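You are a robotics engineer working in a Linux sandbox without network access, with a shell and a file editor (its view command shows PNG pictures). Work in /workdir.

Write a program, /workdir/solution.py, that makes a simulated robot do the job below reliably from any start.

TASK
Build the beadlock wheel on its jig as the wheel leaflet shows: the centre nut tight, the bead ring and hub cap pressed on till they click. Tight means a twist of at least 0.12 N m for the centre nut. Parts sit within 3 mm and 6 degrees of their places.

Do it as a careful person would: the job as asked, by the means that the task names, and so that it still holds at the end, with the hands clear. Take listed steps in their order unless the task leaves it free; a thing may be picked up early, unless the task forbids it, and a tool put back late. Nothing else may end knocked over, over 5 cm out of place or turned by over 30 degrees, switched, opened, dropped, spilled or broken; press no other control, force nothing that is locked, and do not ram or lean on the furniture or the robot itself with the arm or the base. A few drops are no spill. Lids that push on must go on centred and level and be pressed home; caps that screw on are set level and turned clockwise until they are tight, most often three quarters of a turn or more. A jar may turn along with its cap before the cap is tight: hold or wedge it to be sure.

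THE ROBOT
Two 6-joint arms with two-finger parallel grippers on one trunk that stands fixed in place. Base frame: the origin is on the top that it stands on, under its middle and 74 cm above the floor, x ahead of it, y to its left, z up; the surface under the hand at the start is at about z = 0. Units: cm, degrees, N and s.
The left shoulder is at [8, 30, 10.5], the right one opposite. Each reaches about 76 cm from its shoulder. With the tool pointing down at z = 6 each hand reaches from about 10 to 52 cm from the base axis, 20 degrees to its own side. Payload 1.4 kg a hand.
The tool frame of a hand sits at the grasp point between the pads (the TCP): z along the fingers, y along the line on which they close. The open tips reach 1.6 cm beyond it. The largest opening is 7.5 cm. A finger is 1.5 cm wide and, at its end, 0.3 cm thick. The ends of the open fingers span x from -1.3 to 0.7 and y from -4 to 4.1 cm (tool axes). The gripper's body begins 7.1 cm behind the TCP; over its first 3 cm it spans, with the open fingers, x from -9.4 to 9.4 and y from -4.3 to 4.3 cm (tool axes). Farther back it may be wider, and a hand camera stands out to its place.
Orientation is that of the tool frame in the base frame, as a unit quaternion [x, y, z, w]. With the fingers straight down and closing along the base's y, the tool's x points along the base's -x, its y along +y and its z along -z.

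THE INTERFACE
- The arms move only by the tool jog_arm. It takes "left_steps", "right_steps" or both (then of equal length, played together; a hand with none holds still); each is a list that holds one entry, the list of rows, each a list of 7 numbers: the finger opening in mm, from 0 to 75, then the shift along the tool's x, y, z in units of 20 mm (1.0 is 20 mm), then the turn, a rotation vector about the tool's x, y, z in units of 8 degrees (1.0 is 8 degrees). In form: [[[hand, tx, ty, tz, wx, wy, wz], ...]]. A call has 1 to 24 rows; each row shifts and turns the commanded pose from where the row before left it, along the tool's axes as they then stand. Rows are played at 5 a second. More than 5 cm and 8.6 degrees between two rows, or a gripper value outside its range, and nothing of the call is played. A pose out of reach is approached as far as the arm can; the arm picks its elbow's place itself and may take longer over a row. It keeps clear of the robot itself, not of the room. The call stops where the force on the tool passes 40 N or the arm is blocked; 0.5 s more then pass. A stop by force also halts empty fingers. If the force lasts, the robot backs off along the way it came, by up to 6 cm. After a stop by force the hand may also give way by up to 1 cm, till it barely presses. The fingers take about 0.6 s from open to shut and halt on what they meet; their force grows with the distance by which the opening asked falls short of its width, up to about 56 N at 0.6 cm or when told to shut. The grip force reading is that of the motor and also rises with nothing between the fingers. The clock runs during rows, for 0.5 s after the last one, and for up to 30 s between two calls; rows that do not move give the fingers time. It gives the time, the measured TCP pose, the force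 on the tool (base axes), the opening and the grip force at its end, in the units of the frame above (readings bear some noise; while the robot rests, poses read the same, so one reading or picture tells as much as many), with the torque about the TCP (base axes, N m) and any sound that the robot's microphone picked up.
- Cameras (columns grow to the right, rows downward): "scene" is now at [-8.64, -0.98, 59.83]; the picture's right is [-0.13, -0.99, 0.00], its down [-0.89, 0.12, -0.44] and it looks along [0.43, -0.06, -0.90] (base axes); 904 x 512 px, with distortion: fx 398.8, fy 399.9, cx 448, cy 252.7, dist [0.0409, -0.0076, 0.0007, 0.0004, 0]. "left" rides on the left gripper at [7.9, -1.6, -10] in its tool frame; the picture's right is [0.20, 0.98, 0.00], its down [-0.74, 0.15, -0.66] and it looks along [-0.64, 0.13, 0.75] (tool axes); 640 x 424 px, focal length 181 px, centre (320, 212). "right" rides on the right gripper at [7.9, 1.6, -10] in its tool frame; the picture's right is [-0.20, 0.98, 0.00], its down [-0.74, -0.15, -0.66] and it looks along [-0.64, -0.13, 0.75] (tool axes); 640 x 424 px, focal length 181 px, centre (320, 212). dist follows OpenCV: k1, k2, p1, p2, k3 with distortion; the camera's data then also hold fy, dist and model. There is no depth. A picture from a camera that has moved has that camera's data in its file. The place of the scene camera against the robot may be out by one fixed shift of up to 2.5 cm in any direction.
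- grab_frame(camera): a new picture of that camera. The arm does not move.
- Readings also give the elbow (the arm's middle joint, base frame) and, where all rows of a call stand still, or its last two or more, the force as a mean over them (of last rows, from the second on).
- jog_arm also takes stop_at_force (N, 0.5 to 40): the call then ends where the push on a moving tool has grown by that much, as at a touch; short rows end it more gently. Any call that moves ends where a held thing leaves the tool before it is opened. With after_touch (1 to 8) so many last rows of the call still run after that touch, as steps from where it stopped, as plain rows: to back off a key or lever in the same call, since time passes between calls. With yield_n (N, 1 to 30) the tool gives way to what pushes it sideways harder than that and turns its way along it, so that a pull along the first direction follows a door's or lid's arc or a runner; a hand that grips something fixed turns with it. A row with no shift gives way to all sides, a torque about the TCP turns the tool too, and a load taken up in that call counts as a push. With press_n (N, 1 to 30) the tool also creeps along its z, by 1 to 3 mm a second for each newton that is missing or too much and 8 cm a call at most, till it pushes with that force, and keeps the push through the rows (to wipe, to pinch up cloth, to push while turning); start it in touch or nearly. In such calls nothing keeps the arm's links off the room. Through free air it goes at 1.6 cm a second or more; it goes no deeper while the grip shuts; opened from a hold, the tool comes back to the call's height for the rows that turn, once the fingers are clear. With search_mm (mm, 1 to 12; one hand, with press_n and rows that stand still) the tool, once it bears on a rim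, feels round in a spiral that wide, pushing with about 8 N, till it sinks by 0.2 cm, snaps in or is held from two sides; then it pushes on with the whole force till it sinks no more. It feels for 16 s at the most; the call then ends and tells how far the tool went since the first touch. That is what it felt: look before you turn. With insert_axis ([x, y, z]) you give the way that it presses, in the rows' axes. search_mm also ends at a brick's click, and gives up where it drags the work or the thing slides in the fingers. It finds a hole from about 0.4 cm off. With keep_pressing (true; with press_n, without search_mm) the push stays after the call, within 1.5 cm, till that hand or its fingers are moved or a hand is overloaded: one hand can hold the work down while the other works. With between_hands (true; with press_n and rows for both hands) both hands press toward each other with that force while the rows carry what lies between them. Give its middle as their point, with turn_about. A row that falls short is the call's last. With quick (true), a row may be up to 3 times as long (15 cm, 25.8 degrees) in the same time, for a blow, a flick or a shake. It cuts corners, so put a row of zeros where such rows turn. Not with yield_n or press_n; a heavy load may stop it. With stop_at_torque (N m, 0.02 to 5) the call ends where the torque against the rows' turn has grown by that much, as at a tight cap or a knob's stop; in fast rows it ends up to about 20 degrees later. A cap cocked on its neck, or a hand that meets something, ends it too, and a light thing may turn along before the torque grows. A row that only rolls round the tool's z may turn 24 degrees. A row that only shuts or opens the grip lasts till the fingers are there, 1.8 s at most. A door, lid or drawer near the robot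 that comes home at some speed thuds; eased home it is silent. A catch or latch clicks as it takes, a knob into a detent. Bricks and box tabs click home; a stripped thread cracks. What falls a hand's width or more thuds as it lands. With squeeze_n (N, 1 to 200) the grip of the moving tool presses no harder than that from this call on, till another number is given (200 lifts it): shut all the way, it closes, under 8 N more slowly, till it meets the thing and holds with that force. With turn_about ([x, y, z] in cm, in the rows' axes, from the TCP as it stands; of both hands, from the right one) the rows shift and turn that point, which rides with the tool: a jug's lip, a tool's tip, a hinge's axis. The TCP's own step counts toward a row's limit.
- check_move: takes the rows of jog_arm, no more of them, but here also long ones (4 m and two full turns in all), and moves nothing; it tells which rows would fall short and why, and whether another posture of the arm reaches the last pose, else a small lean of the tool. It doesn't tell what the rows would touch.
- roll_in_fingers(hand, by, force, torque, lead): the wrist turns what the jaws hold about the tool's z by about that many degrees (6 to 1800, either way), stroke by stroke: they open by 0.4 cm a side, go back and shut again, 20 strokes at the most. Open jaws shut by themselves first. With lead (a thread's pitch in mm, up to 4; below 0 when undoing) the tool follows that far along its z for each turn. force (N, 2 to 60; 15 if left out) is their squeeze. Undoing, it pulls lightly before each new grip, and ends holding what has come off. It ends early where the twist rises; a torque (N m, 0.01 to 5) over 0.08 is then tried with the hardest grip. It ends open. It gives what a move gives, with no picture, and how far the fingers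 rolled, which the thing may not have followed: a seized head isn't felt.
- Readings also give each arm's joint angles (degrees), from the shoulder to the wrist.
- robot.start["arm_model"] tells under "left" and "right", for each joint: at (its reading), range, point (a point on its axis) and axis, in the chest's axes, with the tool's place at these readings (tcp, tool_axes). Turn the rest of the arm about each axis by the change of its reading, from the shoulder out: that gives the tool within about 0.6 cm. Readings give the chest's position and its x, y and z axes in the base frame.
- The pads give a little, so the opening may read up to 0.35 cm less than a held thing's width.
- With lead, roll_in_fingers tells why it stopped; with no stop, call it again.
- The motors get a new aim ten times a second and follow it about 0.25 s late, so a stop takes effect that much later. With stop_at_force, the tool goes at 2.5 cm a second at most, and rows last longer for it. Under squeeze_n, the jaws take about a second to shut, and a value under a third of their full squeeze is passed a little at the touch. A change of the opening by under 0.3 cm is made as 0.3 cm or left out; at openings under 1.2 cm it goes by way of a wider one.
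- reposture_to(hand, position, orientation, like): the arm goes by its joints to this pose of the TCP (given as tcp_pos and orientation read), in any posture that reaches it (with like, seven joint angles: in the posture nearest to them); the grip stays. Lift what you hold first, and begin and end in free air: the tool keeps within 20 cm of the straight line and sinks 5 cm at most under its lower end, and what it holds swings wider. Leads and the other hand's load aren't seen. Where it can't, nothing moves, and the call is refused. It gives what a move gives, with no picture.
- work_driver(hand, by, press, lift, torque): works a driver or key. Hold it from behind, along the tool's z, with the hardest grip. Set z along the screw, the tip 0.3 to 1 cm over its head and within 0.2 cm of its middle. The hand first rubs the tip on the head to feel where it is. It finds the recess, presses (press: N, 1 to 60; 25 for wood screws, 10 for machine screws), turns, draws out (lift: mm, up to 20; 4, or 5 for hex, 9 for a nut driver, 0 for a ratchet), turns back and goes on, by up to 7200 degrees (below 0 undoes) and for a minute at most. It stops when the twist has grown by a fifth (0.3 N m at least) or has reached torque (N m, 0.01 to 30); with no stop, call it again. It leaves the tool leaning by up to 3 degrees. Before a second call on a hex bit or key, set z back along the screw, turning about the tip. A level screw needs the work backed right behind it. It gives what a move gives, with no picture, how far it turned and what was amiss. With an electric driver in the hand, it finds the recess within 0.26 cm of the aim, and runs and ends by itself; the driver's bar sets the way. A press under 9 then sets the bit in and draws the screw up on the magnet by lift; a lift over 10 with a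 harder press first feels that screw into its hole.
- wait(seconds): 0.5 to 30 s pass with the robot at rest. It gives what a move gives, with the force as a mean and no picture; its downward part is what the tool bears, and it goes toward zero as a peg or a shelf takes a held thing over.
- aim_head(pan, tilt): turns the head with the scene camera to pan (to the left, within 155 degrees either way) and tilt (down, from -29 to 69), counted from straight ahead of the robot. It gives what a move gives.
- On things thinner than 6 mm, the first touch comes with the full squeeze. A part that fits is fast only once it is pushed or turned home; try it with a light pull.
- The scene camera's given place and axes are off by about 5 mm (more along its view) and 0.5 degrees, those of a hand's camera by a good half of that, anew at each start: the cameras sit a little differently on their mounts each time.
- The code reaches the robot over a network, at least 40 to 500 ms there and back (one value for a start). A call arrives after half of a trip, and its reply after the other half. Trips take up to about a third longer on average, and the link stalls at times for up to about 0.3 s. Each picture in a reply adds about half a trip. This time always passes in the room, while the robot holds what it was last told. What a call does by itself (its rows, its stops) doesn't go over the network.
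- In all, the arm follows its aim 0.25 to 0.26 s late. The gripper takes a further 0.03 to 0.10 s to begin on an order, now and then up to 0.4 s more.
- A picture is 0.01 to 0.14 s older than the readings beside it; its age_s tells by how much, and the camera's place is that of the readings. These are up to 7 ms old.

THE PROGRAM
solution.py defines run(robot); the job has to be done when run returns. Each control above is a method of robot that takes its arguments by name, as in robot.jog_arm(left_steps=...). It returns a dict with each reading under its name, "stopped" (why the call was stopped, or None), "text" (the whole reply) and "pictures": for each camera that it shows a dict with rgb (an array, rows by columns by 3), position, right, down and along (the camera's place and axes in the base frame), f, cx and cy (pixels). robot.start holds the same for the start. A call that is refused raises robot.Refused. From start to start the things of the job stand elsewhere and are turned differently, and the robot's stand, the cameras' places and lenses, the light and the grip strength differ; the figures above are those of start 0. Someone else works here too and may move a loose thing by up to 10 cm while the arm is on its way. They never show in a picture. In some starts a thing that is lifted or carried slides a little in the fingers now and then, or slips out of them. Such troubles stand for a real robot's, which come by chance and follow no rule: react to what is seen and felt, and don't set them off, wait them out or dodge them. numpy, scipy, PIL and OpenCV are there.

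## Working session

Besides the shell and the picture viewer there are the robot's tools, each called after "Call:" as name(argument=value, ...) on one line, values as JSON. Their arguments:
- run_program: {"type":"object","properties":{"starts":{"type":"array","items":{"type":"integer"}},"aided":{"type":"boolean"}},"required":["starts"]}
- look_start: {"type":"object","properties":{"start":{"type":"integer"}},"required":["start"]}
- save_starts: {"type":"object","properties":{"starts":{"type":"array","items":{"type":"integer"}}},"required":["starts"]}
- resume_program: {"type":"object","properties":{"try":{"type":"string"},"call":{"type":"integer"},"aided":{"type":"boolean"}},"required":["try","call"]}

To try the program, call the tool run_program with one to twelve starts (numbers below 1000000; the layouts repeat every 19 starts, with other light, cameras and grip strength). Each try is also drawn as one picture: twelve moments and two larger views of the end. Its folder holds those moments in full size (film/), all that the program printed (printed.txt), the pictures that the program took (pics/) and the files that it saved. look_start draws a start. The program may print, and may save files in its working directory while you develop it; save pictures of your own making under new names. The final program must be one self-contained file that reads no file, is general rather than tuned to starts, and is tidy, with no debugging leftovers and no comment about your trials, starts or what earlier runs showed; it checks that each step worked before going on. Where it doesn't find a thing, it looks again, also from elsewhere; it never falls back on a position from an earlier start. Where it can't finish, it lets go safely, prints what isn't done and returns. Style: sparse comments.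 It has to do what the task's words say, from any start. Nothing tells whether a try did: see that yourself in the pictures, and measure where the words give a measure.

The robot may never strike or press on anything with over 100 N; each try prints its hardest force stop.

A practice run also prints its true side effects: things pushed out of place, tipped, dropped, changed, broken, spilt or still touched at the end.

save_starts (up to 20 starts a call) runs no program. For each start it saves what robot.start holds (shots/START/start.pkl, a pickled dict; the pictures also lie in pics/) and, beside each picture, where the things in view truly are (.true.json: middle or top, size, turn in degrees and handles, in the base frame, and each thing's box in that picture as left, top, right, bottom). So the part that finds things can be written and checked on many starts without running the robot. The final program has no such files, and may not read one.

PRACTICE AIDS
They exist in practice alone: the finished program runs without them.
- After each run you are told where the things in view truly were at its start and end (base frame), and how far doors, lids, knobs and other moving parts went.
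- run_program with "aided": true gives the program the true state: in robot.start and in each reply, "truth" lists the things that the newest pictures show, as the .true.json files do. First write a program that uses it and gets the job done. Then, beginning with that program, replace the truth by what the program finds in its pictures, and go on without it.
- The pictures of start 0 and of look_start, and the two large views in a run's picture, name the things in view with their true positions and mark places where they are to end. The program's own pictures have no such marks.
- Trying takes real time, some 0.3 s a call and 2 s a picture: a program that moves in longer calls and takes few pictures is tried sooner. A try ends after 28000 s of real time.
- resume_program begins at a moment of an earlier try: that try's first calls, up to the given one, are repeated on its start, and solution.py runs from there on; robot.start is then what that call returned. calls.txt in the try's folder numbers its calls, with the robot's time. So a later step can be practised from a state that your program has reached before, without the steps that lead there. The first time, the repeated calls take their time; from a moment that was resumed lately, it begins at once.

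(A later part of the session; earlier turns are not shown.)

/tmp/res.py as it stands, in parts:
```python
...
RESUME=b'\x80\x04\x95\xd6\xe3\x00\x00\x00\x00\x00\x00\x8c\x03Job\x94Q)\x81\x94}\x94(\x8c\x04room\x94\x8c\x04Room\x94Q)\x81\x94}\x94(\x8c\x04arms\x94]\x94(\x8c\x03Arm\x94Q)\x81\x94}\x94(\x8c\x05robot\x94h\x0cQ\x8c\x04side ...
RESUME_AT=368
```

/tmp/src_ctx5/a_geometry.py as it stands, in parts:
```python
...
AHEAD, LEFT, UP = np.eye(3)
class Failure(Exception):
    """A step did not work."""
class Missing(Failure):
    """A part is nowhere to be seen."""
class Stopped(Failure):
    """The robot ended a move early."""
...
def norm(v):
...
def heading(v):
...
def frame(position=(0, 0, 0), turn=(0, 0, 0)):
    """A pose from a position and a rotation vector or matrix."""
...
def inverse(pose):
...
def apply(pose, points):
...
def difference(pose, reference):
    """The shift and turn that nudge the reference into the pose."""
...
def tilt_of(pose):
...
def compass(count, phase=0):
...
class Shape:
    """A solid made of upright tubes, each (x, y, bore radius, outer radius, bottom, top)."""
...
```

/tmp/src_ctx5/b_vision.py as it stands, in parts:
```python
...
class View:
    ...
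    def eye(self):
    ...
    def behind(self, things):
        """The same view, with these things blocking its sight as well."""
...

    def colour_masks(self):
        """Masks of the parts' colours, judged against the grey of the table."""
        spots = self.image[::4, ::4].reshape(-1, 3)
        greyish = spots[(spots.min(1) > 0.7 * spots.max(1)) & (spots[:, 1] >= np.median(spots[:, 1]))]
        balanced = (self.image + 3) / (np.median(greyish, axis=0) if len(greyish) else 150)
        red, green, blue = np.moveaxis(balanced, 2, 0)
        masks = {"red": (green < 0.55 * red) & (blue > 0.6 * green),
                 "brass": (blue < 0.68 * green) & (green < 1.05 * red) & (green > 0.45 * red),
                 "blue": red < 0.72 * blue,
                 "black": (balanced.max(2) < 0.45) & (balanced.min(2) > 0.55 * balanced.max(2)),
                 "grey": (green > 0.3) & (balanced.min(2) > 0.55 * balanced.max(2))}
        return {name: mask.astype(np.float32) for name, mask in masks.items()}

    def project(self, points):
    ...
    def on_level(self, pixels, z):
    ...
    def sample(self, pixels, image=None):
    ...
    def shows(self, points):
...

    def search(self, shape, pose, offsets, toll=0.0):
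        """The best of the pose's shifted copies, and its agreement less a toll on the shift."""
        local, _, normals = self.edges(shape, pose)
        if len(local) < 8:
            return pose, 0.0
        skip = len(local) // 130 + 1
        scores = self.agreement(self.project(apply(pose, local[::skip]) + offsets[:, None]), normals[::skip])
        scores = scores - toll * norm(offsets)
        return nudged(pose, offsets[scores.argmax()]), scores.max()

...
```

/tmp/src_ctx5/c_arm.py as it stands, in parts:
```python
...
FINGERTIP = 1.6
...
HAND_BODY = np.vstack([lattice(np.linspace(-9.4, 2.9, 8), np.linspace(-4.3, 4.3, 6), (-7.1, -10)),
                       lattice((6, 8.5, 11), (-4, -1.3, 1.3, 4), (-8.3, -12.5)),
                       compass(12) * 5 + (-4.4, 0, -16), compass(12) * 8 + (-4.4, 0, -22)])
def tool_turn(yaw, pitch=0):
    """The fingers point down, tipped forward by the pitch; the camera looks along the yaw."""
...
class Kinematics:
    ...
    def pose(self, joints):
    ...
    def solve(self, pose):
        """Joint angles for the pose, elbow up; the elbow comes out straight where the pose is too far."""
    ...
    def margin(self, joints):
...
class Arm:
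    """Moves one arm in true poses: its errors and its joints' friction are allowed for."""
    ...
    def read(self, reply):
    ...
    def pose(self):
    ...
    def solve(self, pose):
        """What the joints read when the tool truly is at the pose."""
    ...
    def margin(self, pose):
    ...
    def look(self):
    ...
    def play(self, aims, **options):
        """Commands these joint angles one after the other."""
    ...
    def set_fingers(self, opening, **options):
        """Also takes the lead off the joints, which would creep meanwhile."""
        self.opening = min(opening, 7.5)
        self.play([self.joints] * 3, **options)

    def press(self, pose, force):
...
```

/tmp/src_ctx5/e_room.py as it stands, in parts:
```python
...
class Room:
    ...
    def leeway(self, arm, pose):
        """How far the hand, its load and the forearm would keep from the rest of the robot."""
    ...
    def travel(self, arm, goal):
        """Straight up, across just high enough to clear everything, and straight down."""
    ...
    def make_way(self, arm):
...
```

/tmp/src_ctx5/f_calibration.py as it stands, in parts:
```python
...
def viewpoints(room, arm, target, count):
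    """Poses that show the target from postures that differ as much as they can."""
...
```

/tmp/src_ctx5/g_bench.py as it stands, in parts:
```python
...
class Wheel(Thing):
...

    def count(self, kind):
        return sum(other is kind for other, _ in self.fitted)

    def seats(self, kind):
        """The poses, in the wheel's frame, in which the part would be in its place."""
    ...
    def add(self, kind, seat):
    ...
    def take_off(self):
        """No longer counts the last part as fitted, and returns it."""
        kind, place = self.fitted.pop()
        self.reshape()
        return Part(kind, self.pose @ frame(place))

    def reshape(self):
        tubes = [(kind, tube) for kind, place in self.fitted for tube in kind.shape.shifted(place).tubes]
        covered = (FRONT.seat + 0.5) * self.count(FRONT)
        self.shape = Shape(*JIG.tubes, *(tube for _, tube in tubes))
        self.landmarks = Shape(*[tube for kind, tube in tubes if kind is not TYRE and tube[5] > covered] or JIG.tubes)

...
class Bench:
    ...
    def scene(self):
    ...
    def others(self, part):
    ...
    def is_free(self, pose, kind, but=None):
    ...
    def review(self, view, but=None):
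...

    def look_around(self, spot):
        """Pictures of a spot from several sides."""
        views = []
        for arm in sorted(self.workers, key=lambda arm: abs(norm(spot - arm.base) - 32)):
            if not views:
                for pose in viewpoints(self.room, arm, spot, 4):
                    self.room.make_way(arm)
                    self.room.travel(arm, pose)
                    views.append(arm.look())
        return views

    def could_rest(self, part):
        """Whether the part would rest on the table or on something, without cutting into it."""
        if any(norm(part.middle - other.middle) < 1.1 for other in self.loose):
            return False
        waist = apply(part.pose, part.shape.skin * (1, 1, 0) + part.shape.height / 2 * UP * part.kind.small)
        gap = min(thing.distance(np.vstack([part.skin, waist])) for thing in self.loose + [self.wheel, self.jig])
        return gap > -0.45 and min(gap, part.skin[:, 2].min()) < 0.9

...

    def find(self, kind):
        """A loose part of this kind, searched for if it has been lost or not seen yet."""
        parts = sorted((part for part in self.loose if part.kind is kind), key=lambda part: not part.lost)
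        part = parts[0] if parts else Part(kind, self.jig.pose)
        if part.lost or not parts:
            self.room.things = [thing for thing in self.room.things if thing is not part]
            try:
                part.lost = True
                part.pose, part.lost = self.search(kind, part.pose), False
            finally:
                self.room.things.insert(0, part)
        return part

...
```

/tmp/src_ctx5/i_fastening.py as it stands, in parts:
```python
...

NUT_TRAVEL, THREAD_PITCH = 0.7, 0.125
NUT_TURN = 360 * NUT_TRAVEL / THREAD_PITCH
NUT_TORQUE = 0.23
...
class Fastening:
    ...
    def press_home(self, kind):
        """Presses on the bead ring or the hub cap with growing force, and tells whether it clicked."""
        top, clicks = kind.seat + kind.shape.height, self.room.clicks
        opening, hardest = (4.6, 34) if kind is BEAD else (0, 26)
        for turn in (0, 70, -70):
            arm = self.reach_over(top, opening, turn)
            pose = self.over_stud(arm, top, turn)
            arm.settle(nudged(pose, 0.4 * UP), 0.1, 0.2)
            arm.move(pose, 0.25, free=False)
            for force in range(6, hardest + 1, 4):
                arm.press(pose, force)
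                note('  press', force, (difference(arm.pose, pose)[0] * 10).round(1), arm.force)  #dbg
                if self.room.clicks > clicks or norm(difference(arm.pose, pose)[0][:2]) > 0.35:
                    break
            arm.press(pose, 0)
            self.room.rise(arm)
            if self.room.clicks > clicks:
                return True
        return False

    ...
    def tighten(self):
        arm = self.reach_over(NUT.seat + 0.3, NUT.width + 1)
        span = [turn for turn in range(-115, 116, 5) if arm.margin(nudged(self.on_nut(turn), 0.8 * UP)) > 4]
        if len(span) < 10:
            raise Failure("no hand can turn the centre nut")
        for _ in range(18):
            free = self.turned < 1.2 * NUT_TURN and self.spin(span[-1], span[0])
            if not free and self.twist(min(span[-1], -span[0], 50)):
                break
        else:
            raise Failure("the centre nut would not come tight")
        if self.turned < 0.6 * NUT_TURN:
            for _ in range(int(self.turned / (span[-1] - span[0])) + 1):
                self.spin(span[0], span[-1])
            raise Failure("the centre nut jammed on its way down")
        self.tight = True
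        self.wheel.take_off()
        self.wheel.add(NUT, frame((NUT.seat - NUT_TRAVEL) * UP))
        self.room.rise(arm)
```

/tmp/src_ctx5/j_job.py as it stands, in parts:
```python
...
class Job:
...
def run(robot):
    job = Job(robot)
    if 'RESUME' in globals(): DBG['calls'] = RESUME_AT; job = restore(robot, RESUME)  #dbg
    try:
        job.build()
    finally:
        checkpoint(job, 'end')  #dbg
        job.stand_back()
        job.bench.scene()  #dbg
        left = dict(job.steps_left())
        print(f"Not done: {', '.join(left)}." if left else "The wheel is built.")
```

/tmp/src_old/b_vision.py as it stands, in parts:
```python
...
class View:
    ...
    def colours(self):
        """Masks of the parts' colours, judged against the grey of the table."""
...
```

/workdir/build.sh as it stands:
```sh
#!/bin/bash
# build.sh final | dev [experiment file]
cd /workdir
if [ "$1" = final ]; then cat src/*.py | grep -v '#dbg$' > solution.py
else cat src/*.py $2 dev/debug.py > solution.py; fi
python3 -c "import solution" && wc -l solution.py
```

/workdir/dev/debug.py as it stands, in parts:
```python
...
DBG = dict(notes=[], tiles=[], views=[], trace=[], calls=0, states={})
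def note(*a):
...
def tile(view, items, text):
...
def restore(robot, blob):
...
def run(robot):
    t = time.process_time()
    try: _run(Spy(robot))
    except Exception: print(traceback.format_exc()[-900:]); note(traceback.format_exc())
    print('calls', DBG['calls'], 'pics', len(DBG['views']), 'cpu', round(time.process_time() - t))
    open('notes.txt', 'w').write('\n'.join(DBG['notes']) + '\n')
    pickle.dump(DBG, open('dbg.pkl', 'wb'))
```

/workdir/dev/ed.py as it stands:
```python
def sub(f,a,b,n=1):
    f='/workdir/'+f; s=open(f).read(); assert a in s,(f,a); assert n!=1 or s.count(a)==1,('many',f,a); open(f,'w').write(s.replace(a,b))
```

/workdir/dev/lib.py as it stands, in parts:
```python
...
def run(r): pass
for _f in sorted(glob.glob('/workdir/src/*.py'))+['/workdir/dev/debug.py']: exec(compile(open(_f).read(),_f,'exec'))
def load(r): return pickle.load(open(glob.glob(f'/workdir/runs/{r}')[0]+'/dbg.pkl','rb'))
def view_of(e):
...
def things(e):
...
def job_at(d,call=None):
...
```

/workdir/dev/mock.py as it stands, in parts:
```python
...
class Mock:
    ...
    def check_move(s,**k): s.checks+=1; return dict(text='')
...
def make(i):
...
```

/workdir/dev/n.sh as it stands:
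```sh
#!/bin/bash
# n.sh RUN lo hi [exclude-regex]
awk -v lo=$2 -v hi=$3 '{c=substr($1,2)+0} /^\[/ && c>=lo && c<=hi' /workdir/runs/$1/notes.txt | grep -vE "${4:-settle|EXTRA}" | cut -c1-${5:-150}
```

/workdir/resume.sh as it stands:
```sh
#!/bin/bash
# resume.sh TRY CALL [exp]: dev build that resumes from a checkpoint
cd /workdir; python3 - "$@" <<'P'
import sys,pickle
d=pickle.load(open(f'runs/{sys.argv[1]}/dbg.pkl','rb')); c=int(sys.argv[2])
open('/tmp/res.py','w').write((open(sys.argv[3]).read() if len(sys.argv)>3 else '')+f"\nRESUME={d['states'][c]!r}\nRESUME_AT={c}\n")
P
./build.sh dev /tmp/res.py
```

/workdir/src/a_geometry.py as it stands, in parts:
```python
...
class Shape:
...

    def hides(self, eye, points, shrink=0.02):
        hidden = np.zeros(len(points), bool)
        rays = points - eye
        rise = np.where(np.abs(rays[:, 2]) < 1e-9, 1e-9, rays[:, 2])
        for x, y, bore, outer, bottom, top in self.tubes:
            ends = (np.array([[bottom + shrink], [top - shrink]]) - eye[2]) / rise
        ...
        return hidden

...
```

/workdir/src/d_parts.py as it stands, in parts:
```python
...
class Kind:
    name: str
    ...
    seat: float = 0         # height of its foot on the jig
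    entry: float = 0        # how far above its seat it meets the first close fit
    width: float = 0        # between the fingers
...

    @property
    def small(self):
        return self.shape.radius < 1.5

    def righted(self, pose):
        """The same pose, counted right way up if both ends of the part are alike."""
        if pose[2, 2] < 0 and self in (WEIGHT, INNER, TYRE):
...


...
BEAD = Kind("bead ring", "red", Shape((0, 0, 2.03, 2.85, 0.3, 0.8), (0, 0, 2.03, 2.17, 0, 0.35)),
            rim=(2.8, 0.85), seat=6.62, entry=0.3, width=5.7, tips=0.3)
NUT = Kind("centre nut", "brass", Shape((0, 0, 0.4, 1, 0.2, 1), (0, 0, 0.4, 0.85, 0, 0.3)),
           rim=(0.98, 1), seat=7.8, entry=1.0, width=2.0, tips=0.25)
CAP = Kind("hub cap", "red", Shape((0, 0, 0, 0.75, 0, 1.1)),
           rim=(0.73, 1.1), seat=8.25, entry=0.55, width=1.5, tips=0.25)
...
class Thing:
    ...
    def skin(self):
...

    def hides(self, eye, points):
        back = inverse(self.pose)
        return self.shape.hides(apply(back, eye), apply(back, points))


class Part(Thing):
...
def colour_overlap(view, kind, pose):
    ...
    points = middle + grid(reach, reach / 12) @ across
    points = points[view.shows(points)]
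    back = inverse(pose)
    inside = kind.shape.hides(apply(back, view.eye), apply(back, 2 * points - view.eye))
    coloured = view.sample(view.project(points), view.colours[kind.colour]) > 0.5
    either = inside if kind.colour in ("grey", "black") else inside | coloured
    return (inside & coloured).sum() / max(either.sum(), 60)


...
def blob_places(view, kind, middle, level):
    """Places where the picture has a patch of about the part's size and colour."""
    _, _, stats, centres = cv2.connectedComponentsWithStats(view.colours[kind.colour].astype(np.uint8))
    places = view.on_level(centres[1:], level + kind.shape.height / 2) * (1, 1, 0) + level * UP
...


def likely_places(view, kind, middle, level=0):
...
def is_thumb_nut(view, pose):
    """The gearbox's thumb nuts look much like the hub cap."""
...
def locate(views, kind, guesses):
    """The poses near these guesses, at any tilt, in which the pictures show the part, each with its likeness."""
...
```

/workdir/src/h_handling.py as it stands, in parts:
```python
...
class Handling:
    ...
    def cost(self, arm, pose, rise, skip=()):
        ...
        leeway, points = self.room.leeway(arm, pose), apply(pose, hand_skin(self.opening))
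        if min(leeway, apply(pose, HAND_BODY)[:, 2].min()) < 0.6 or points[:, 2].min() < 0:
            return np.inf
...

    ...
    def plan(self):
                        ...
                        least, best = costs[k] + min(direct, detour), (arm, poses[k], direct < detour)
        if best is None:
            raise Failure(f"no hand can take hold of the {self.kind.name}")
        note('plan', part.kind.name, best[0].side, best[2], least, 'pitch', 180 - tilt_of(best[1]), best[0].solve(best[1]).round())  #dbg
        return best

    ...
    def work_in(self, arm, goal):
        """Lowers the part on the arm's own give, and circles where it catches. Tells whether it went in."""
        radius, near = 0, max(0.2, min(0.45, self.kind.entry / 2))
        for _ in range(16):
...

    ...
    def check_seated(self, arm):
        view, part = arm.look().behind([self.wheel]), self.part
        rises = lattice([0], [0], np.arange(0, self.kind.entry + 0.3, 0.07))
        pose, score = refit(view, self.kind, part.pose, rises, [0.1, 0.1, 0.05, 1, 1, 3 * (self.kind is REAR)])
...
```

```bash
cd /workdir; cat exp/near.py; cat dev/near.py | head -30; grep -c . runs/02[78]_start10/notes.txt; tail -32 runs/028_start10/notes.txt | cut -c1-220
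```

```text
def _build(self):
    room=self.room; room.make_way(None); arm=room.arms[1]; robot=arm.robot; K=arm.kinematics
    def ok(*poses):
        rows,last=[],K.pose(arm.aim)
        for p in poses:
            s,t=difference(inverse(last)@p,np.eye(4)); rows.append([25.,*(s/2).tolist(),*(t/8).tolist()]); last=p
        return robot.check_move(right_steps=[rows])['text']
    rng=np.random.default_rng(0); out=[]
    while len(out)<500:
        post=len(out)%2
        z=rng.choice([2,2,5,9,14]); yaw=rng.uniform(-110,110); pitch=rng.uniform(-38,38)*rng.choice([0,1,1])
        if post:
            r=rng.uniform(18,52); poses=[frame(arm.base+compass(1,h)[0]*r+z*UP,tool_turn(h+yaw,pitch)) for h in [20,40,*np.linspace(56,98,22)]]
        else:
            h=rng.uniform(-40,70); poses=[frame(arm.base+compass(1,h)[0]*r+z*UP,tool_turn(h+yaw,pitch)) for r in [24,*np.linspace(19,5.8,23)]]
        if min(K.margin(K.solve(p)) for p in poses)<2: continue
        out.append((post,z,yaw,pitch,poses,ok(*poses)))
    pickle.dump(out,open('near.pkl','wb'))
Job.build=_build
from mock import *
m,job=make(10); arm=job.room.arms[1]; K=arm.kinematics
D=[]
for post,z,yaw,pitch,poses,t in pickle.load(open('/workdir/runs/028_start10/near.pkl','rb')):
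    r=re.search(r"\(row (\d+): ([^;]*); short by ([\d.]+) cm",t)
    if not r: D.append((post,z,yaw,pitch,None,poses,t)); continue
    k=int(r[1])-1
    if k<2: continue
    L=norm(difference(poses[k],poses[k-1])[0]); f=min(float(r[3])/L,1); s,tu=difference(poses[k-1],poses[k])
    D.append((post,z,yaw,pitch,nudged(poses[k],s*f,tu*f),poses[:k],r[2]))
def skel(p):
    tool,P,A=K.chain(K.solve(p)); W=apply(tool@inverse(K.tool),K.wrist)
    return np.array([P[1],P[2],P[3],W,P[5],*apply(tool,[(0,0,-8),(0,0,0)])]),tool
if __name__=='__main__':
    from collections import Counter
    print(Counter((d[0],d[6][:60]) for d in D)); print(apply(inverse(K.tool),K.wrist),apply(inverse(K.tool),K.points[5]))
    for post in (0,1):
        c=np.zeros(3) if post else arm.base
        L=[d for d in D if d[0]==post and d[4] is not None and d[1]==2]
        for d in sorted(L,key=lambda d:(d[3]!=0,abs(d[2])))[::3]:
            S,tool=skel(d[4]); p=apply(tool,hand_skin(2.5))-c; low=p[p[:,2]<15]
            print(post,d[1],round(d[2]),round(d[3]),'r',round(norm(tool[:2,3]-arm.base[:2])),'skin',norm(low[:,:2]).min().round(1),[f"{norm((np.linspace(a,b,20)-c)[:,:2]).min():.1f}" for a,b in zip(S[1:],S[2:])],S[2:5,2].round())
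runs/027_start10/notes.txt:0
runs/028_start10/notes.txt:0
```

```bash
cd /workdir; cat > exp/near2.py <<'E'

def _build(self):
    room=self.room; room.make_way(None); arm=room.arms[0]; robot=arm.robot; K=arm.kinematics
    def ok(op,*poses):
        rows,last=[],K.pose(arm.aim)
        for p in poses:
            s,t=difference(inverse(last)@p,np.eye(4)); rows.append([op,*(s/2).tolist(),*(t/8).tolist()]); last=p
        return robot.check_move(left_steps=[rows])['text']
    out=[]
    for phi,pitch,turn in itertools.product((-20,0,20,45,70),(0,16,32,39,-20,-39),(-105,-75,-45,-20,0,20,45,75,105)):
        u=compass(1,phi)[0]; R=tool_turn(heading(8*u-arm.base)+turn,pitch)
        rs=[r for r in [17,*np.arange(14,3.9,-.5)]]
        poses=[frame(r*u+.4*UP,R)@frame(-FINGERTIP*UP) for r in rs]
        good=[K.margin(K.solve(p))>2 for p in poses]
        if not all(good[:8]): continue
        n=(good+[False]).index(False)
        out.append((phi,pitch,turn,rs[:n],poses[:n],ok(33.,*poses[:n])))
    pickle.dump(out,open('near.pkl','wb'))
Job.build=_build
E
./build.sh dev exp/near2.py
```

```text
1900 solution.py
```

Call:
run_program(starts=[18], aided=true)

```text
start 18: the program ran to its end; ended at 79 s after 229 calls; force stops 0; side effects: none; picture: runs/030_start18/film.png
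truly, at the start (base frame, cm): rear rim half middle [44.2, -5.6, 3.3], turned 178.0 degrees; brass weight middle [26.3, -5.4, 1.1], turned -78.0 degrees; brass weight middle [24.5, -21.8, 1.1], turned -61.0 degrees; brass weight middle [33.1, -11.0, 1.1], turned 66.0 degrees; brass weight middle [31.9, -14.7, 1.1], turned -130.0 degrees; inner ring middle [29.0, 22.7, 1.3], turned -88.0 degrees; crawler tyre middle [40.6, 9.2, 2.0], turned 135.0 degrees; front rim half middle [20.6, 14.1, 1.0], turned 36.0 degrees; bead ring middle [15.0, -9.4, 0.5], turned 2.0 degrees; centre nut middle [9.0, -1.8, 0.5], turned -74.0 degrees; hub cap middle [36.5, -19.9, 0.6], turned -103.0 degrees; thumb nut middle [42.2, 36.9, 0.6], turned -90.0 degrees; scrap tray middle [30.2, 37.9, 1.1], turned -90.0 degrees; thumb nut middle [42.2, 41.9, 0.6], turned -90.0 degrees; gearbox cover middle [41.7, 52.4, 1.7], turned -90.0 degrees; gearbox leaflet middle [63.1, 53.4, 13.3], turned -90.0 degrees
truly, at the end (base frame, cm): rear rim half middle [44.2, -5.6, 3.3], turned 178.0 degrees; brass weight middle [26.3, -5.4, 1.1], turned -78.0 degrees; brass weight middle [24.5, -21.8, 1.1], turned -61.0 degrees; brass weight middle [33.1, -11.0, 1.1], turned 66.0 degrees; brass weight middle [31.9, -14.7, 1.1], turned -130.0 degrees; inner ring middle [29.0, 22.7, 1.3], turned -88.0 degrees; crawler tyre middle [40.6, 9.2, 2.0], turned 135.0 degrees; front rim half middle [20.6, 14.1, 1.0], turned 36.0 degrees; bead ring middle [15.0, -9.4, 0.5], turned 2.0 degrees; centre nut middle [9.0, -1.8, 0.5], turned -74.0 degrees; hub cap middle [36.5, -19.9, 0.6], turned -103.0 degrees; scrap tray middle [30.2, 37.9, 1.1], turned -90.0 degrees; thumb nut middle [42.2, 36.9, 0.6], turned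 -90.0 degrees; thumb nut middle [42.2, 41.9, 0.6], turned -90.0 degrees; gearbox cover middle [41.7, 52.4, 1.7], turned -90.0 degrees
Not done: find the jig, fit the rear rim half, fit the brass weight, fit the inner ring, fit the tyre, fit the front rim half, fit the bead ring, press the bead ring home, fit the centre nut, tighten the centre nut, fit the hub cap, press the hub cap home.
calls 229 pics 1 cpu 2
```

```bash
cd /workdir/dev; cat > t.py <<'E'
from mock import *
m,job=make(18); arm=job.room.arms[0]; arm.gap=arm.opening=3.3
T={}
for phi,pitch,turn,rs,poses,t in pickle.load(open('/workdir/runs/030_start18/near.pkl','rb')):
    r=re.search(r"\(row (\d+): ([^;]*); short by ([\d.]+) cm",t)
    if not r: s=f'<{rs[-1]:.1f}'
    else:
        k=int(r[1])-1; s=f"{rs[k]+min(float(r[3]),.5):.1f}"+('' if 'body' in r[2] else 'o' if 'other' in r[2] else '?')+f"/{job.room.leeway(arm,poses[k]):.0f}" if k else 'x'
    T.setdefault((phi,pitch),[]).append(f'{turn}:{s}')
for k,v in T.items(): print(*k,'|',*v)
E
python3 t.py
```

```text
-20 0 | -105:x -75:14.4/0 -45:11.4/-1 -20:10.5/1 0:10.0/0 20:8.5/-1 45:10.5/-2 75:9.0/-3 105:7.9/-2
-20 16 | -75:11.9/1 -45:10.5/1 -20:10.5/0 0:10.9/-0 20:10.0/-2 45:14.5/-2 75:13.8/-3 105:9.3/-2
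-20 32 | -75:8.4/1 -45:10.0/2 -20:10.5/1 0:11.8/1 20:11.5/-2 45:14.5/-3 75:x 105:11.0/-3
-20 39 | -75:7.5/1 -45:9.5/2 -20:10.5/2 0:12.0/2 20:12.5/-1 45:x 75:x
-20 -20 | -105:x -75:x -45:11.5/-3 75:4.8/-3 105:6.5/-3
-20 -39 | -105:x -75:x 105:5.5/-1
0 0 | -105:x -75:13.5/-2 -45:12.9/-0 -20:11.0/-0 0:10.5/1 20:10.0/0 45:8.0/-2 75:11.0/-3 105:6.0/-3
0 16 | -75:10.5/0 -45:11.9/2 -20:10.5/0 0:10.5/-0 20:11.0/-0 45:9.5/-2 75:14.5/-2 105:7.5/-2
0 32 | -75:6.5/-0 -45:9.0/1 -20:10.0/1 0:10.5/1 20:11.9/1 45:11.3/-3 75:x 105:<10.0
0 39 | -75:6.0/-0 -45:8.5/1 -20:10.0/2 0:10.5/1 20:12.3/2 45:12.0/-2 75:x
0 -20 | -105:x -75:x -45:14.5/-0 -20:11.0/0 0:10.4/2 20:9.0/1 45:6.9/-3 75:5.5/-3 105:5.0/-3
0 -39 | -105:x -75:x 75:<4.0 105:<4.0
20 0 | -105:x -75:12.8/-2 -45:14.5/0 -20:12.0/-0 0:11.0/-0 20:10.5/1 45:9.9/0 75:9.5/-3 105:10.5/-2
20 16 | -75:8.5/-1 -45:11.5/1 -20:11.5/2 0:10.5/0 20:10.5/-0 45:10.8/-0 75:11.9/-1 105:14.5/-2
20 32 | -75:4.9/-1 -45:7.5/-0 -20:9.5/1 0:10.0/1 20:14.5/4 45:12.0/0 75:10.5/-2 105:x
20 39 | -45:6.9/0 -20:9.0/1 0:x 20:x 45:12.5/1 75:14.5/-2
20 -20 | -105:x -75:14.5/-4 -45:x -20:14.5/2 0:11.3/2 20:10.4/2 45:8.5/0 75:6.0/-3 105:4.5/-2
20 -39 | -105:x -75:x -45:x 75:5.0/-1 105:<4.0
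45 0 | -105:x -75:14.5/-0 -45:12.9/-3 -20:14.0/-1 0:13.8/0 20:11.5/-1 45:10.5/0 75:9.9/0 105:10.5/-2
45 16 | -75:11.5/0 -45:8.5/-1 -20:x 0:x 20:x 45:10.5/-0 75:10.9/-1 105:12.5/-2
45 32 | -75:7.5/0 -45:5.0/-2 -20:x 0:x 20:x 45:x 75:12.0/-0
45 39 | -45:4.5/-1 -20:x 0:x 20:x 45:x 75:12.5/1
45 -20 | -105:x -75:x -45:14.5/-4 -20:x 0:14.5/0 20:12.0/2 45:10.5/2 75:8.8/0 105:6.0/-2
45 -39 | -105:x -75:x -45:x -20:x 0:14.5/0 20:12.9/2 45:10.3/2 75:7.9/0 105:4.9/-1
70 0 | -105:x -75:x -45:x -20:x 0:x 20:x 45:12.0/-1 75:x 105:x
70 16 | -75:x -45:x -20:x 0:x 20:x 45:x 75:x 105:x
70 32 | -75:x -45:x -20:x 0:x 20:x 45:x 75:x
70 39 | -45:x -20:x 0:x 20:x 45:x 75:x
70 -20 | -105:x -75:x -45:x -20:x 0:x 20:x 45:13.9/2 75:x 105:x
70 -39 | -105:x -75:x -45:x -20:x 0:x 20:x 45:14.0/2 75:x 105:x
```

```bash
cd /workdir/dev; cat > t.py <<'E'
from ed import sub
sub('src/d_parts.py','''    def hides(self, eye, points):
        back = inverse(self.pose)
        return self.shape.hides(apply(back, eye), apply(back, points))
''','''    def hides(self, eye, points, shrink=0.02):
        back = inverse(self.pose)
        return self.shape.hides(apply(back, eye), apply(back, points), shrink)
''')
sub('src/d_parts.py','''    points = points[view.shows(points)]
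    back = inverse(pose)
    inside = kind.shape.hides(apply(back, view.eye), apply(back, 2 * points - view.eye))
    coloured = view.sample(view.project(points), view.colours[kind.colour]) > 0.5
''','''    mask = view.sample(view.project(points), view.colours[kind.colour])
    telling = view.shows(points) & (mask >= 0)
    inside, coloured = Part(kind, pose).hides(view.eye, 2 * points[telling] - view.eye), mask[telling] > 0.5
''')
sub('src/d_parts.py','''(view.colours[kind.colour].astype(np.uint8))''','''((view.colours[kind.colour] > 0).astype(np.uint8))''')
sub('src/b_vision.py','''    def colour_masks(self):''','''    def discounting(self, parts):
        """The same view, with these parts marked in their colours' masks as telling nothing."""
        view = copy.copy(self)
        view.colours = copy.deepcopy(self.colours)
        for part in parts:
            mask = view.colours[part.kind.colour]
            spots = np.argwhere(mask > 0)
            mask[tuple(spots[part.hides(self.eye, self.on_level(spots[:, ::-1], 0), -0.25)].T)] = -1
        return view

    def colour_masks(self):''')
s=open('/workdir/src/g_bench.py').read()
a=s.index('    def look_around'); b=s.index('    def could_rest')
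s=s[:a]+'''    def sift(self, view, part):
        """The view with all that is known to be something else set aside."""
        alike = [other for other in self.loose + self.wheel.on_top if other.kind.colour == part.kind.colour]
        return view.behind(self.others(part)).discounting(other for other in alike if other is not part and part.kind.small)

    def look_around(self, spot):
        """Pictures of a spot from several sides. Where the arms lack room, they aim nearer to the jig."""
        for target in np.linspace(spot, self.jig.place + 10 * UP, 5):
            for arm in sorted(self.workers, key=lambda arm: abs(norm(spot - arm.base) - 32)):
                views = []
                for pose in viewpoints(self.room, arm, target, 4):
                    self.room.make_way(arm)
                    self.room.travel(arm, pose)
                    views.append(arm.look())
                if views:
                    return views
        raise Failure("no hand has room to look around")

'''+s[b:]
a=s.index('    def search'); b=s.index('    def find(')
s=s[:a]+'''    def hints(self, part):
        """Spots worth a closer look: where the part was, what the head's camera suggests, and all round the jig."""
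        yield part.place * (1, 1, 0)
        self.room.make_way(None)
        places = likely_places(self.sift(self.scene(), part), part.kind, self.jig.place)
        places = [place for place in places if self.is_free(frame(place), part.kind)]
        yield from sorted(places, key=lambda place: norm(place - part.place))[:2]
        yield from self.jig.place + compass(4, -90) * (14, 20, 0)

    def identify(self, views, part):
        """The pose in which these pictures show the lost part, or None."""
        views, kind = [self.sift(view, part) for view in views], part.kind
        guesses = [frame(place) for view in views for level in np.arange(0, 9.5, 0.8)
                   for place in likely_places(view, kind, self.jig.place, level)]
        guesses += [self.wheel.pose @ seat for seat in self.wheel.seats(kind)[:kind.count]]
        found = locate(views, kind, [pose for pose in guesses if self.could_rest(Part(kind, pose))])
        for pose, score in sorted(found, key=lambda entry: -entry[1]):
            mistaken = kind is CAP and np.mean([is_thumb_nut(view, pose) for view in views]) > 0.4
            note('  located', kind.name, Part(kind, pose).middle, tilt_of(pose), score, mistaken, self.could_rest(Part(kind, pose)))  #dbg
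            if score > 0.17 and not mistaken and self.could_rest(Part(kind, pose)):
                for view in views: tile(view, [(kind.shape, pose)], 'located')  #dbg
                return pose
            if score < 0.17: break  #dbg
        return None

    def search(self, part):
        haze = Thing(Shape((0, 0, 0, 12, 0, part.skin[:, 2].max())), frame(part.place * (1, 1, 0)))
        for spot in self.hints(part):
            self.room.things.append(haze)
            try:
                views = self.look_around(spot)
            finally:
                self.room.things.remove(haze)
            for view in views[:2]:
                self.review(view)
            if (pose := self.identify(views, part)) is not None:
                return pose
        raise Missing(f"the {part.kind.name} was not found")

'''+s[b:]
s=s.replace("self.search(kind, part.pose), False","self.search(part), False")
s=s.replace('''    def count(self, kind):
        return sum(other''','''    @property
    def on_top(self):
        return [Part(kind, self.pose @ frame(place)) for kind, place in self.fitted[-3:]]

    def count(self, kind):
        return sum(other''')
s=s.replace('''        kind, place = self.fitted.pop()
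        self.reshape()
        return Part(kind, self.pose @ frame(place))
''','''        part = self.on_top[-1]
        self.fitted.pop()
        self.reshape()
        return part
''')
open('/workdir/src/g_bench.py','w').write(s)
sub('src/h_handling.py','''        view, part = arm.look().behind([self.wheel]), self.part
''','''        view, part = self.bench.sift(arm.look(), self.part), self.part
''')
sub('src/h_handling.py','''        if min(leeway, apply(pose, HAND_BODY)[:, 2].min()) < 0.6 or points[:, 2].min() < 0:''','''        if min(leeway + 0.3, points[:, 2].min(), apply(pose, HAND_BODY)[:, 2].min() - 0.6) < 0:''')
sub('src/h_handling.py','''        if best is None:
            raise Failure(f"no hand''','''        if best is None:
            self.room.make_way(None)
            raise Failure(f"no hand''')
sub('src/h_handling.py','''max(0.2, min(0.45, self.kind.entry / 2))''','''np.clip(0.3 * self.kind.entry, 0.26, 0.45)''')
sub('src/d_parts.py','''seat=6.62, entry=0.3,''','''seat=6.68, entry=0.3,''')
sub('src/c_arm.py','''        """Also takes the lead off the joints, which would creep meanwhile."""
        self.opening = min(opening, 7.5)
        self.play([self.joints] * 3, **options)
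''','''        """First takes the lead off the joints, which would creep meanwhile."""
        self.play([self.joints])
        self.opening = min(opening, 7.5)
        self.play([self.aim] * 2, **options)
''')
E
python3 t.py; cat > t.py <<'E'
from lib import *
d=load('029_start10'); b=job_at(d,288).bench
part=next(t for t in b.room.things if getattr(t,'lost',0)); b.room.things.remove(part)
V=[view_of(e) for e in d['views'] if 289<e['call']<349]
for i in range(0,len(V),4):
    t=time.time(); b.identify(V[i:i+4],part); print(DBG['notes'][-1],round(time.time()-t))
E
python3 t.py; grep -h -B3 -E "seated (bead|hub|centre)" ../runs/029_*/notes.txt | grep -E "work|seated" | cut -c1-100
```

```text
[0]   located brass weight [19.34  6.79  0.6 ] 90.00 0.24 False True 5
[0]   located brass weight [27.87 -0.02  7.6 ] 82.91 0.05 False True 5
[0]   located brass weight [19.47  6.54  0.6 ] 90.00 0.15 False True 6
[0]   located brass weight [19.53  6.98  0.79] 27.21 0.12 False True 5
[0]   located brass weight [19.28  6.75  0.6 ] 90.00 0.27 False True 6
[0]   located brass weight [19.31  6.82  0.6 ] 90.00 0.23 False True 6
[274]   work 0 0.77 -> [0.1 0.8 1.2] [0.1 0.  3.4] 5.66
[278] seated bead ring [-0.6 -0.9  3.1] [-0.7  0.4 -0. ] 0.49 0.46
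[303]   work 0 1.58 -> [-0.3 -0.3  2.9] [0.4 1.3 0.1] 1.99
[304]   work 0 0.29 -> [ 0.2  0.2 -0.1] [0.9 1.8 5.5] 1.99
[308] seated centre nut [-0.7 -0.2  1.5] [ 0.2 -0.5  0. ] 0.39 0.35
[412]   work 0 1.08 -> [0.6 0.5 0.1] [0.5 1.3 2.9] 1.37
[413]   work 0 0.01 -> [ 0.3  0.6 -0.5] [1.2 0.7 4.9] 1.37
[417] seated hub cap [ 0.7  0.5 -0.1] [ 0.2 -0.9  0. ] 0.41 0.32
[277]   work 0 0.78 -> [0.3 0.2 1.4] [ 0.3 -0.8  4.9] 5.62
[281] seated bead ring [-0.3 -0.   1.6] [-1.3 -2.1  0. ] 0.44 0.37
[277]   work 0 0.81 -> [ 0.1 -0.2  1.2] [0.7 1.3 2.9] 5.68
[281] seated bead ring [-0.2  0.3  1. ] [-0.1 -1.1 -0. ] 0.53 0.47
[307]   work 0 1.59 -> [-0.5  0.1  2.6] [ 0.1  0.  -0.3] 2.08
[308]   work 0 0.26 -> [-0.9 -0.1  0.4] [0.7 0.8 2.6] 2.08
[312] seated centre nut [-0.3 -0.4  0.1] [ 0.2 -0.6 -0. ] 0.39 0.33
[423]   work 0 0.95 -> [ 0.7 -0.2 -2.2] [0.3 0.9 0.8] 1.40
[427] seated hub cap [-0.1 -0.6 -0.2] [-0.  -0.6 -0. ] 0.49 0.41
[233]   work 0 0.73 -> [0.1 0.  1. ] [-0.2 -0.5  4.1] 5.70
[237] seated bead ring [0.4 0.2 1.2] [ 0.2 -0.7 -0. ] 0.50 0.43
[264]   work 0 1.48 -> [-0.1 -0.7  4.3] [-0.1  0.4 -0.4] 2.07
[265]   work 0 0.43 -> [-1.2 -0.5  1.3] [0.6 1.1 3.3] 2.07
[269] seated centre nut [-0.8 -0.1  0.9] [ 0.5 -0.6 -0. ] 0.32 0.28
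[374]   work 0 1.17 -> [ 0.3  0.9 -0. ] [0.3 1.7 2.4] 1.38
[375]   work 0 -0.00 -> [ 0.5  0.8 -0.3] [-0.6  0.6  2. ] 1.38
[379] seated hub cap [-0.1  0.3 -0.1] [ 0.1 -0.1 -0. ] 0.14 0.12
```

```bash
cd /workdir/dev; cat > t.py <<'E'
from ed import sub
sub('src/d_parts.py','''seat=6.68, entry=0.3,''','''seat=6.74, sink=0.12, entry=0.3,''')
sub('src/d_parts.py','''seat=7.8, entry=1.0,''','''seat=7.8, sink=0.7, entry=1.0,''')
sub('src/d_parts.py','''    entry: float = 0  ''','''    sink: float = 0         # how much lower it goes when it is fastened
    entry: float = 0  ''')
sub('src/g_bench.py','''    def reshape(self):''','''    def fasten(self):
        kind = self.take_off().kind
        self.add(kind, frame((kind.seat - kind.sink) * UP))

    def reshape(self):''')
sub('src/i_fastening.py','''NUT_TRAVEL, THREAD_PITCH = 0.7, 0.125
NUT_TURN = 360 * NUT_TRAVEL / THREAD_PITCH''','''THREAD_PITCH = 0.125
NUT_TURN = 360 * NUT.sink / THREAD_PITCH''')
sub('src/i_fastening.py','''        self.wheel.take_off()
        self.wheel.add(NUT, frame((NUT.seat - NUT_TRAVEL) * UP))
''','''        self.wheel.fasten()
''')
sub('src/i_fastening.py','''            if self.room.clicks > clicks:
                return True''','''            if self.room.clicks > clicks:
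                self.wheel.fasten()
                return True''')
E
python3 t.py; cd ..; ./resume.sh 029_start10 288
```

```text
1925 solution.py
```

Call:
resume_program(try="029_start10", call=288, aided=true)

```text
start 10: the program ran to its end; ended at 505 s after 0 calls; force stops 0; side effects: none; picture: runs/031_start10/film.png
truly, at the start (base frame, cm): rear rim half middle [17.2, 0.9, 3.3], turned -71.0 degrees; brass weight middle [14.3, -25.6, 1.1], turned -47.0 degrees; brass weight middle [46.6, -3.8, 1.1], turned -40.0 degrees; brass weight middle [24.2, -8.9, 1.1], turned 65.0 degrees; brass weight middle [33.1, -30.6, 1.1], turned -144.0 degrees; inner ring middle [27.5, 13.1, 1.3], turned 59.0 degrees; crawler tyre middle [41.8, 16.7, 2.0], turned 134.0 degrees; front rim half middle [16.8, 14.5, 1.0], turned 151.0 degrees; bead ring middle [32.1, -13.8, 0.5], turned -132.0 degrees; centre nut middle [37.8, 0.5, 0.5], turned 42.0 degrees; hub cap middle [41.5, -14.5, 0.6], turned -2.0 degrees; thumb nut middle [42.2, 31.9, 0.6], turned -90.0 degrees; thumb nut middle [42.2, 36.9, 0.6], turned -90.0 degrees; scrap tray middle [30.2, 32.9, 1.1], turned -90.0 degrees; gearbox cover middle [41.7, 47.4, 1.7], turned -90.0 degrees; gearbox leaflet middle [63.1, 48.4, 13.3], turned -90.0 degrees
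truly, at the end (base frame, cm): rear rim half middle [29.2, -1.1, 5.5], turned -88.0 degrees; brass weight middle [30.3, -2.1, 4.0], turned -100.0 degrees; brass weight middle [28.1, -2.2, 4.0], turned -26.0 degrees; brass weight middle [30.2, 0.0, 4.0], turned 65.0 degrees; brass weight middle [19.4, 6.9, 0.6], turned 128.0 degrees; inner ring middle [27.5, 13.1, 1.3], turned 59.0 degrees; crawler tyre middle [41.8, 16.7, 2.0], turned 134.0 degrees; front rim half middle [16.8, 14.5, 1.0], turned 151.0 degrees; bead ring middle [32.1, -13.8, 0.5], turned -132.0 degrees; centre nut middle [37.8, 0.5, 0.5], turned 42.0 degrees; hub cap middle [41.5, -14.5, 0.6], turned -2.0 degrees; scrap tray middle [30.2, 32.9, 1.1], turned -90.0 degrees; thumb nut middle [42.2, 31.9, 0.6], turned -90.0 degrees; thumb nut middle [42.2, 36.9, 0.6], turned -90.0 degrees; gearbox cover middle [41.7, 47.4, 1.7], turned -90.0 degrees; wheel leaflet middle [62.3, -2.3, 13.3], turned -88.0 degrees
Traceback (most recent call last):
  File "solution.py", line 1921, in run
    try: _run(Spy(robot))
         ~~~~^^^^^^^^^^^^
  File "solution.py", line 1845, in run
    job = Job(robot)
  File "solution.py", line 1772, in __init__
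    self.room = Room([Arm(robot, side) for side in ("left", "right")])
                      ~~~^^^^^^^^^^^^^
  File "solution.py", line 476, in __init__
    self.mount = inverse(self.kinematics.pose(self.joints)) @ View.reported_pose(start["pictures"][side])
                                                                                 ~~~~~~~~~~~~~~~~~^^^^^^
KeyError: 'left'

calls 0 pics 0 cpu 0
```

```bash
cd /workdir/dev; cat > t.py <<'E'
from ed import sub
sub('src/j_job.py','''    if 'RESUME' in globals(): DBG['calls'] = RESUME_AT; job = restore(robot, RESUME)  #dbg
''','')
sub('dev/debug.py','''    t = time.process_time()
''','''    t = time.process_time()
    if 'RESUME' in globals():
        DBG['calls'] = RESUME_AT; Job.__init__ = lambda s, r: s.__dict__.update(restore(r, RESUME).__dict__)
''')
E
python3 t.py; cd ..; cat > exp/one.py <<'E'

_sl=Job.steps_left
def _one(self):
    s=_sl(self); n=DBG.setdefault('n0',len(s))
    return s if len(s)>n-globals().get('STEPS',1) else []
Job.steps_left=_one
E
./resume.sh 029_start10 288 exp/one.py
```

```text
1932 solution.py
```

Call:
resume_program(try="029_start10", call=288, aided=true)

```text
start 10: the program ran to its end; ended at 619 s after 55 calls; force stops 0; side effects: none; picture: runs/032_start10/film.png
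truly, at the start (base frame, cm): rear rim half middle [17.2, 0.9, 3.3], turned -71.0 degrees; brass weight middle [14.3, -25.6, 1.1], turned -47.0 degrees; brass weight middle [46.6, -3.8, 1.1], turned -40.0 degrees; brass weight middle [24.2, -8.9, 1.1], turned 65.0 degrees; brass weight middle [33.1, -30.6, 1.1], turned -144.0 degrees; inner ring middle [27.5, 13.1, 1.3], turned 59.0 degrees; crawler tyre middle [41.8, 16.7, 2.0], turned 134.0 degrees; front rim half middle [16.8, 14.5, 1.0], turned 151.0 degrees; bead ring middle [32.1, -13.8, 0.5], turned -132.0 degrees; centre nut middle [37.8, 0.5, 0.5], turned 42.0 degrees; hub cap middle [41.5, -14.5, 0.6], turned -2.0 degrees; thumb nut middle [42.2, 31.9, 0.6], turned -90.0 degrees; thumb nut middle [42.2, 36.9, 0.6], turned -90.0 degrees; scrap tray middle [30.2, 32.9, 1.1], turned -90.0 degrees; gearbox cover middle [41.7, 47.4, 1.7], turned -90.0 degrees; gearbox leaflet middle [63.1, 48.4, 13.3], turned -90.0 degrees
truly, at the end (base frame, cm): rear rim half middle [29.2, -1.1, 5.5], turned -88.0 degrees; brass weight middle [30.3, -2.1, 4.0], turned -100.0 degrees; brass weight middle [28.2, -2.2, 4.0], turned -20.0 degrees; brass weight middle [30.2, 0.0, 4.0], turned 63.0 degrees; brass weight middle [28.1, -0.1, 4.0], turned -7.0 degrees; inner ring middle [27.5, 13.1, 1.3], turned 59.0 degrees; crawler tyre middle [41.8, 16.7, 2.0], turned 134.0 degrees; front rim half middle [16.8, 14.5, 1.0], turned 151.0 degrees; bead ring middle [32.1, -13.8, 0.5], turned -132.0 degrees; centre nut middle [37.8, 0.5, 0.5], turned 42.0 degrees; hub cap middle [41.5, -14.5, 0.6], turned -2.0 degrees; scrap tray middle [30.2, 32.9, 1.1], turned -90.0 degrees; thumb nut middle [42.2, 31.9, 0.6], turned -90.0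 degrees; thumb nut middle [42.2, 36.9, 0.6], turned -90.0 degrees; gearbox cover middle [41.7, 47.4, 1.7], turned -90.0 degrees; output gear middle [37.2, 65.4, 0.9], turned -90.0 degrees
The wheel is built.
calls 343 pics 13 cpu 13
```

```bash
cd /workdir/dev; ./n.sh 032_start10 0 999 | head -60; python3 truth.py 032_start10
```

```text
[288] ===== fit the brass weight
[298]   located brass weight [19.37  6.84  0.6 ] 90.00 0.23 False True
[298] plan brass weight left False 28.95 pitch 32.00 [ 47.   3. 127.  49.  57. -90.]
[302]   track front rim half [-0.22 -0.2   0.  ] [  0.     0.   -27.07] 0.35 0.35 15
[302]   track brass weight [-0.1  -0.07  0.  ] [0. 0. 0.] 0.22 0.22 15
[302] plan brass weight left False 28.45 pitch 32.00 [ 48.   3. 127.  49.  57. -90.]
[306] gripped 1.08 24.90 [ 0.36 -1.37  1.27]
[307]   grip [-2. -0.  1.] [ 0.   0.7 -0. ] 0.33 1.08
[310] put down [13.3   2.98  0.  ] 161.86 39.00 [-0.43  0.7   2.44] [-0.5  1.9  4.1]
[315] ===== fit the brass weight
[316]   check every row is in reach
[316] plan brass weight left True 1.92 pitch 0.00 [ 71.  14. 111.  54.  89.  25.]
[318]   track front rim half [0.2  0.19 0.  ] [ 0.    0.   -2.18] 0.36 0.36 20
[318]   track brass weight [0.45 0.05 0.  ] [0. 0. 0.] 0.53 0.53 18
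[319]   check every row is in reach
[319] plan brass weight left True 1.30 pitch 0.00 [ 70.  14. 111.  54.  89.  25.]
[324] gripped 1.07 25.10 [-0.36  0.47 -0.22]
[325]   grip [-0.1 -0.   0. ] [ 0.  -1.1  0. ] 0.34 1.07
[327]   grip [-0.2 -0.   0.4] [-0.  1.  0.] 0.29 1.07
[329]   grip [ 0.5  0.1 -0.6] [-0.   2.6 -0. ] 0.26 1.07
[329]   wheel [-0.72  0.02 -0.01] 0.72 0.38
[331]   grip [ 0.4 -0.1 -0.3] [ 0.1  2.  -0. ] 0.35 1.07
[331]   wheel [-0.74  0.13 -0.07] 1.11 0.39
[334]   work 0 1.48 -> [0.3 0.2 4.3] [0.1 0.1 0.1] 1.07
[335]   work 0 0.43 -> [0.3 0.1 0.2] [-0.1  0.1  2.3] 1.07
[341] seated brass weight [-0.3  0.4 -0.1] [ 0. -0.  0.] 0.39 0.36
[341] ===== end
307 brass w [19.4, 6.8, 0.6] 132 t90
318 brass w [13.8, 3.2, 1.1] -7 t180
325 brass w [13.8, 3.3, 1.1] -7 t180
327 brass w [28.1, -0.2, 10.8] -5 t179
329 brass w [28.1, 0.0, 5.6] -5 t180
331 brass w [28.0, 0.1, 5.5] -8 t178
341 brass w [28.2, -2.2, 4.0] -20 t0 | brass w [28.1, -0.1, 4.0] -7 t180
```

```bash
cd /workdir; grep -l "left the tool" runs/*/notes.txt runs/*/printed.txt; grep -h -B4 -A2 "STOP.*left the tool" runs/*/notes.txt | cut -c1-170 | head -40
```

```text
runs/015_start2/notes.txt
runs/024_start2/notes.txt
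runs/025_start4/notes.txt
runs/026_start8/notes.txt
runs/015_start2/printed.txt
runs/024_start2/printed.txt
runs/025_start4/printed.txt
runs/026_start8/printed.txt
[176]   settle [ 0.79 -0.15  1.7 ] [-0.2  -0.19  0.11]
[177]   settle [-0.43  0.51 -1.06] [ 0.07 -0.13  0.22]
[178] gripped 3.46 25.30 [-0.13 -4.37  4.26]
[179] EXTRA jog_arm {'stopped in row 9 (left hand)': 'the held thing left the tool; the commanded pose is now the measured one'}
[179] STOP stopped in row 9 (left hand): the held thing left the tool; the commanded pose is now the measured one [35.52 18.36 10.81] [ 0.2 -0.3  0.4]
[179] Traceback (most recent call last):
  File "solution.py", line 1319, in run
--
[193]   grip [-0.11  0.11 -0.27] [ 0.39 -0.15  0.06] 0.10 0.09 3.56
[193]   wheel [ 0.45 -0.02  0.01] 0.83 -0.03
[193]   settle [-6.11 -9.83 -0.28] [-3.66  2.15  0.14]
[194] EXTRA jog_arm {'stopped in row 6 (left hand)': 'the held thing left the tool; the commanded pose is now the measured one'}
[194] STOP stopped in row 6 (left hand): the held thing left the tool; the commanded pose is now the measured one [32.13 10.71  8.27] [-0.3  1.3 -0.3] [ 0.01  0.02 -0.03]
[194] TROUBLE stopped in row 6 (left hand): the held thing left the tool; the commanded pose is now the measured one
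[198] ===== lost
--
[112]   settle [-0.62 -0.79 -1.01] [ 0.11 -0.01 -0.19]
[113]   settle [-0.03 -0.5   0.76] [ 0.13 -0.12  0.09]
[114] gripped 3.38 21.60 [1.04 4.37 4.79]
[115] EXTRA jog_arm {'stopped in row 7 (right hand)': 'the held thing left the tool; the commanded pose is now the measured one'}
[115] STOP stopped in row 7 (right hand): the held thing left the tool; the commanded pose is now the measured one [37.57  0.22  9.18] [-2.2  0.  -0.8] [-0.01  0.01 -0.02
[115] Traceback (most recent call last):
  File "solution.py", line 1580, in run
--
[108] plan brass weight right 0.58 pitch 8.00 [16.39 45.13 63.22 64.88 89.84  0.12]
[110]   settle [-0.15  0.63  0.64] [ 0.18 -0.   -0.29]
[111] gripped 1.08 25.00 [ 0.25 -0.    2.92]
[112] EXTRA jog_arm {'stopped in row 14 (right hand)': 'the held thing left the tool; the commanded pose is now the measured one'}
[112] STOP stopped in row 14 (right hand): the held thing left the tool; the commanded pose is now the measured one [38.61 -1.36  9.82] [ 1.3 -0.2  0. ] [-0.02 -0.01  0.0
[112] TROUBLE stopped in row 14 (right hand): the held thing left the tool; the commanded pose is now the measured one
[115] RESYNC [ 0.   -0.8   1.43 -0.93  0.    0.  ] [-0.2 -2.2 -0.5]
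```

```bash
cd /workdir; cat > exp/drop.py <<'E'

_play=Arm.play; DROPPED=set(); RNG=[]
def _drop(self, aims, **o):
    p=self.load
    if not RNG: RNG.append(np.random.default_rng(int(abs(sum(self.robot.start['left_tcp_pos']))*100)+globals().get('SEED',0)))
    if p is not None and len(aims)>9 and p.kind.name not in DROPPED and 'RESUME' not in globals():
        DROPPED.add(p.kind.name); k=RNG[0].integers(4,len(aims)-4)
        if RNG[0].random()<globals().get('CHANCE',{}).get(p.kind.name[:2],.6):
            _play(self,aims[:k]); self.opening=min(self.gap+.9,7.5)
            try: _play(self,aims[k:k+2])
            except Stopped: pass
            _play(self,[self.joints]*3); self.opening=0; _play(self,[self.joints]*5)
            raise Stopped(f'TESTDROP {p.kind.name} {self.pose[:3,3]}')
    return _play(self,aims,**o)
Arm.play=_drop
E
./build.sh dev exp/drop.py
```

```text
1938 solution.py
```

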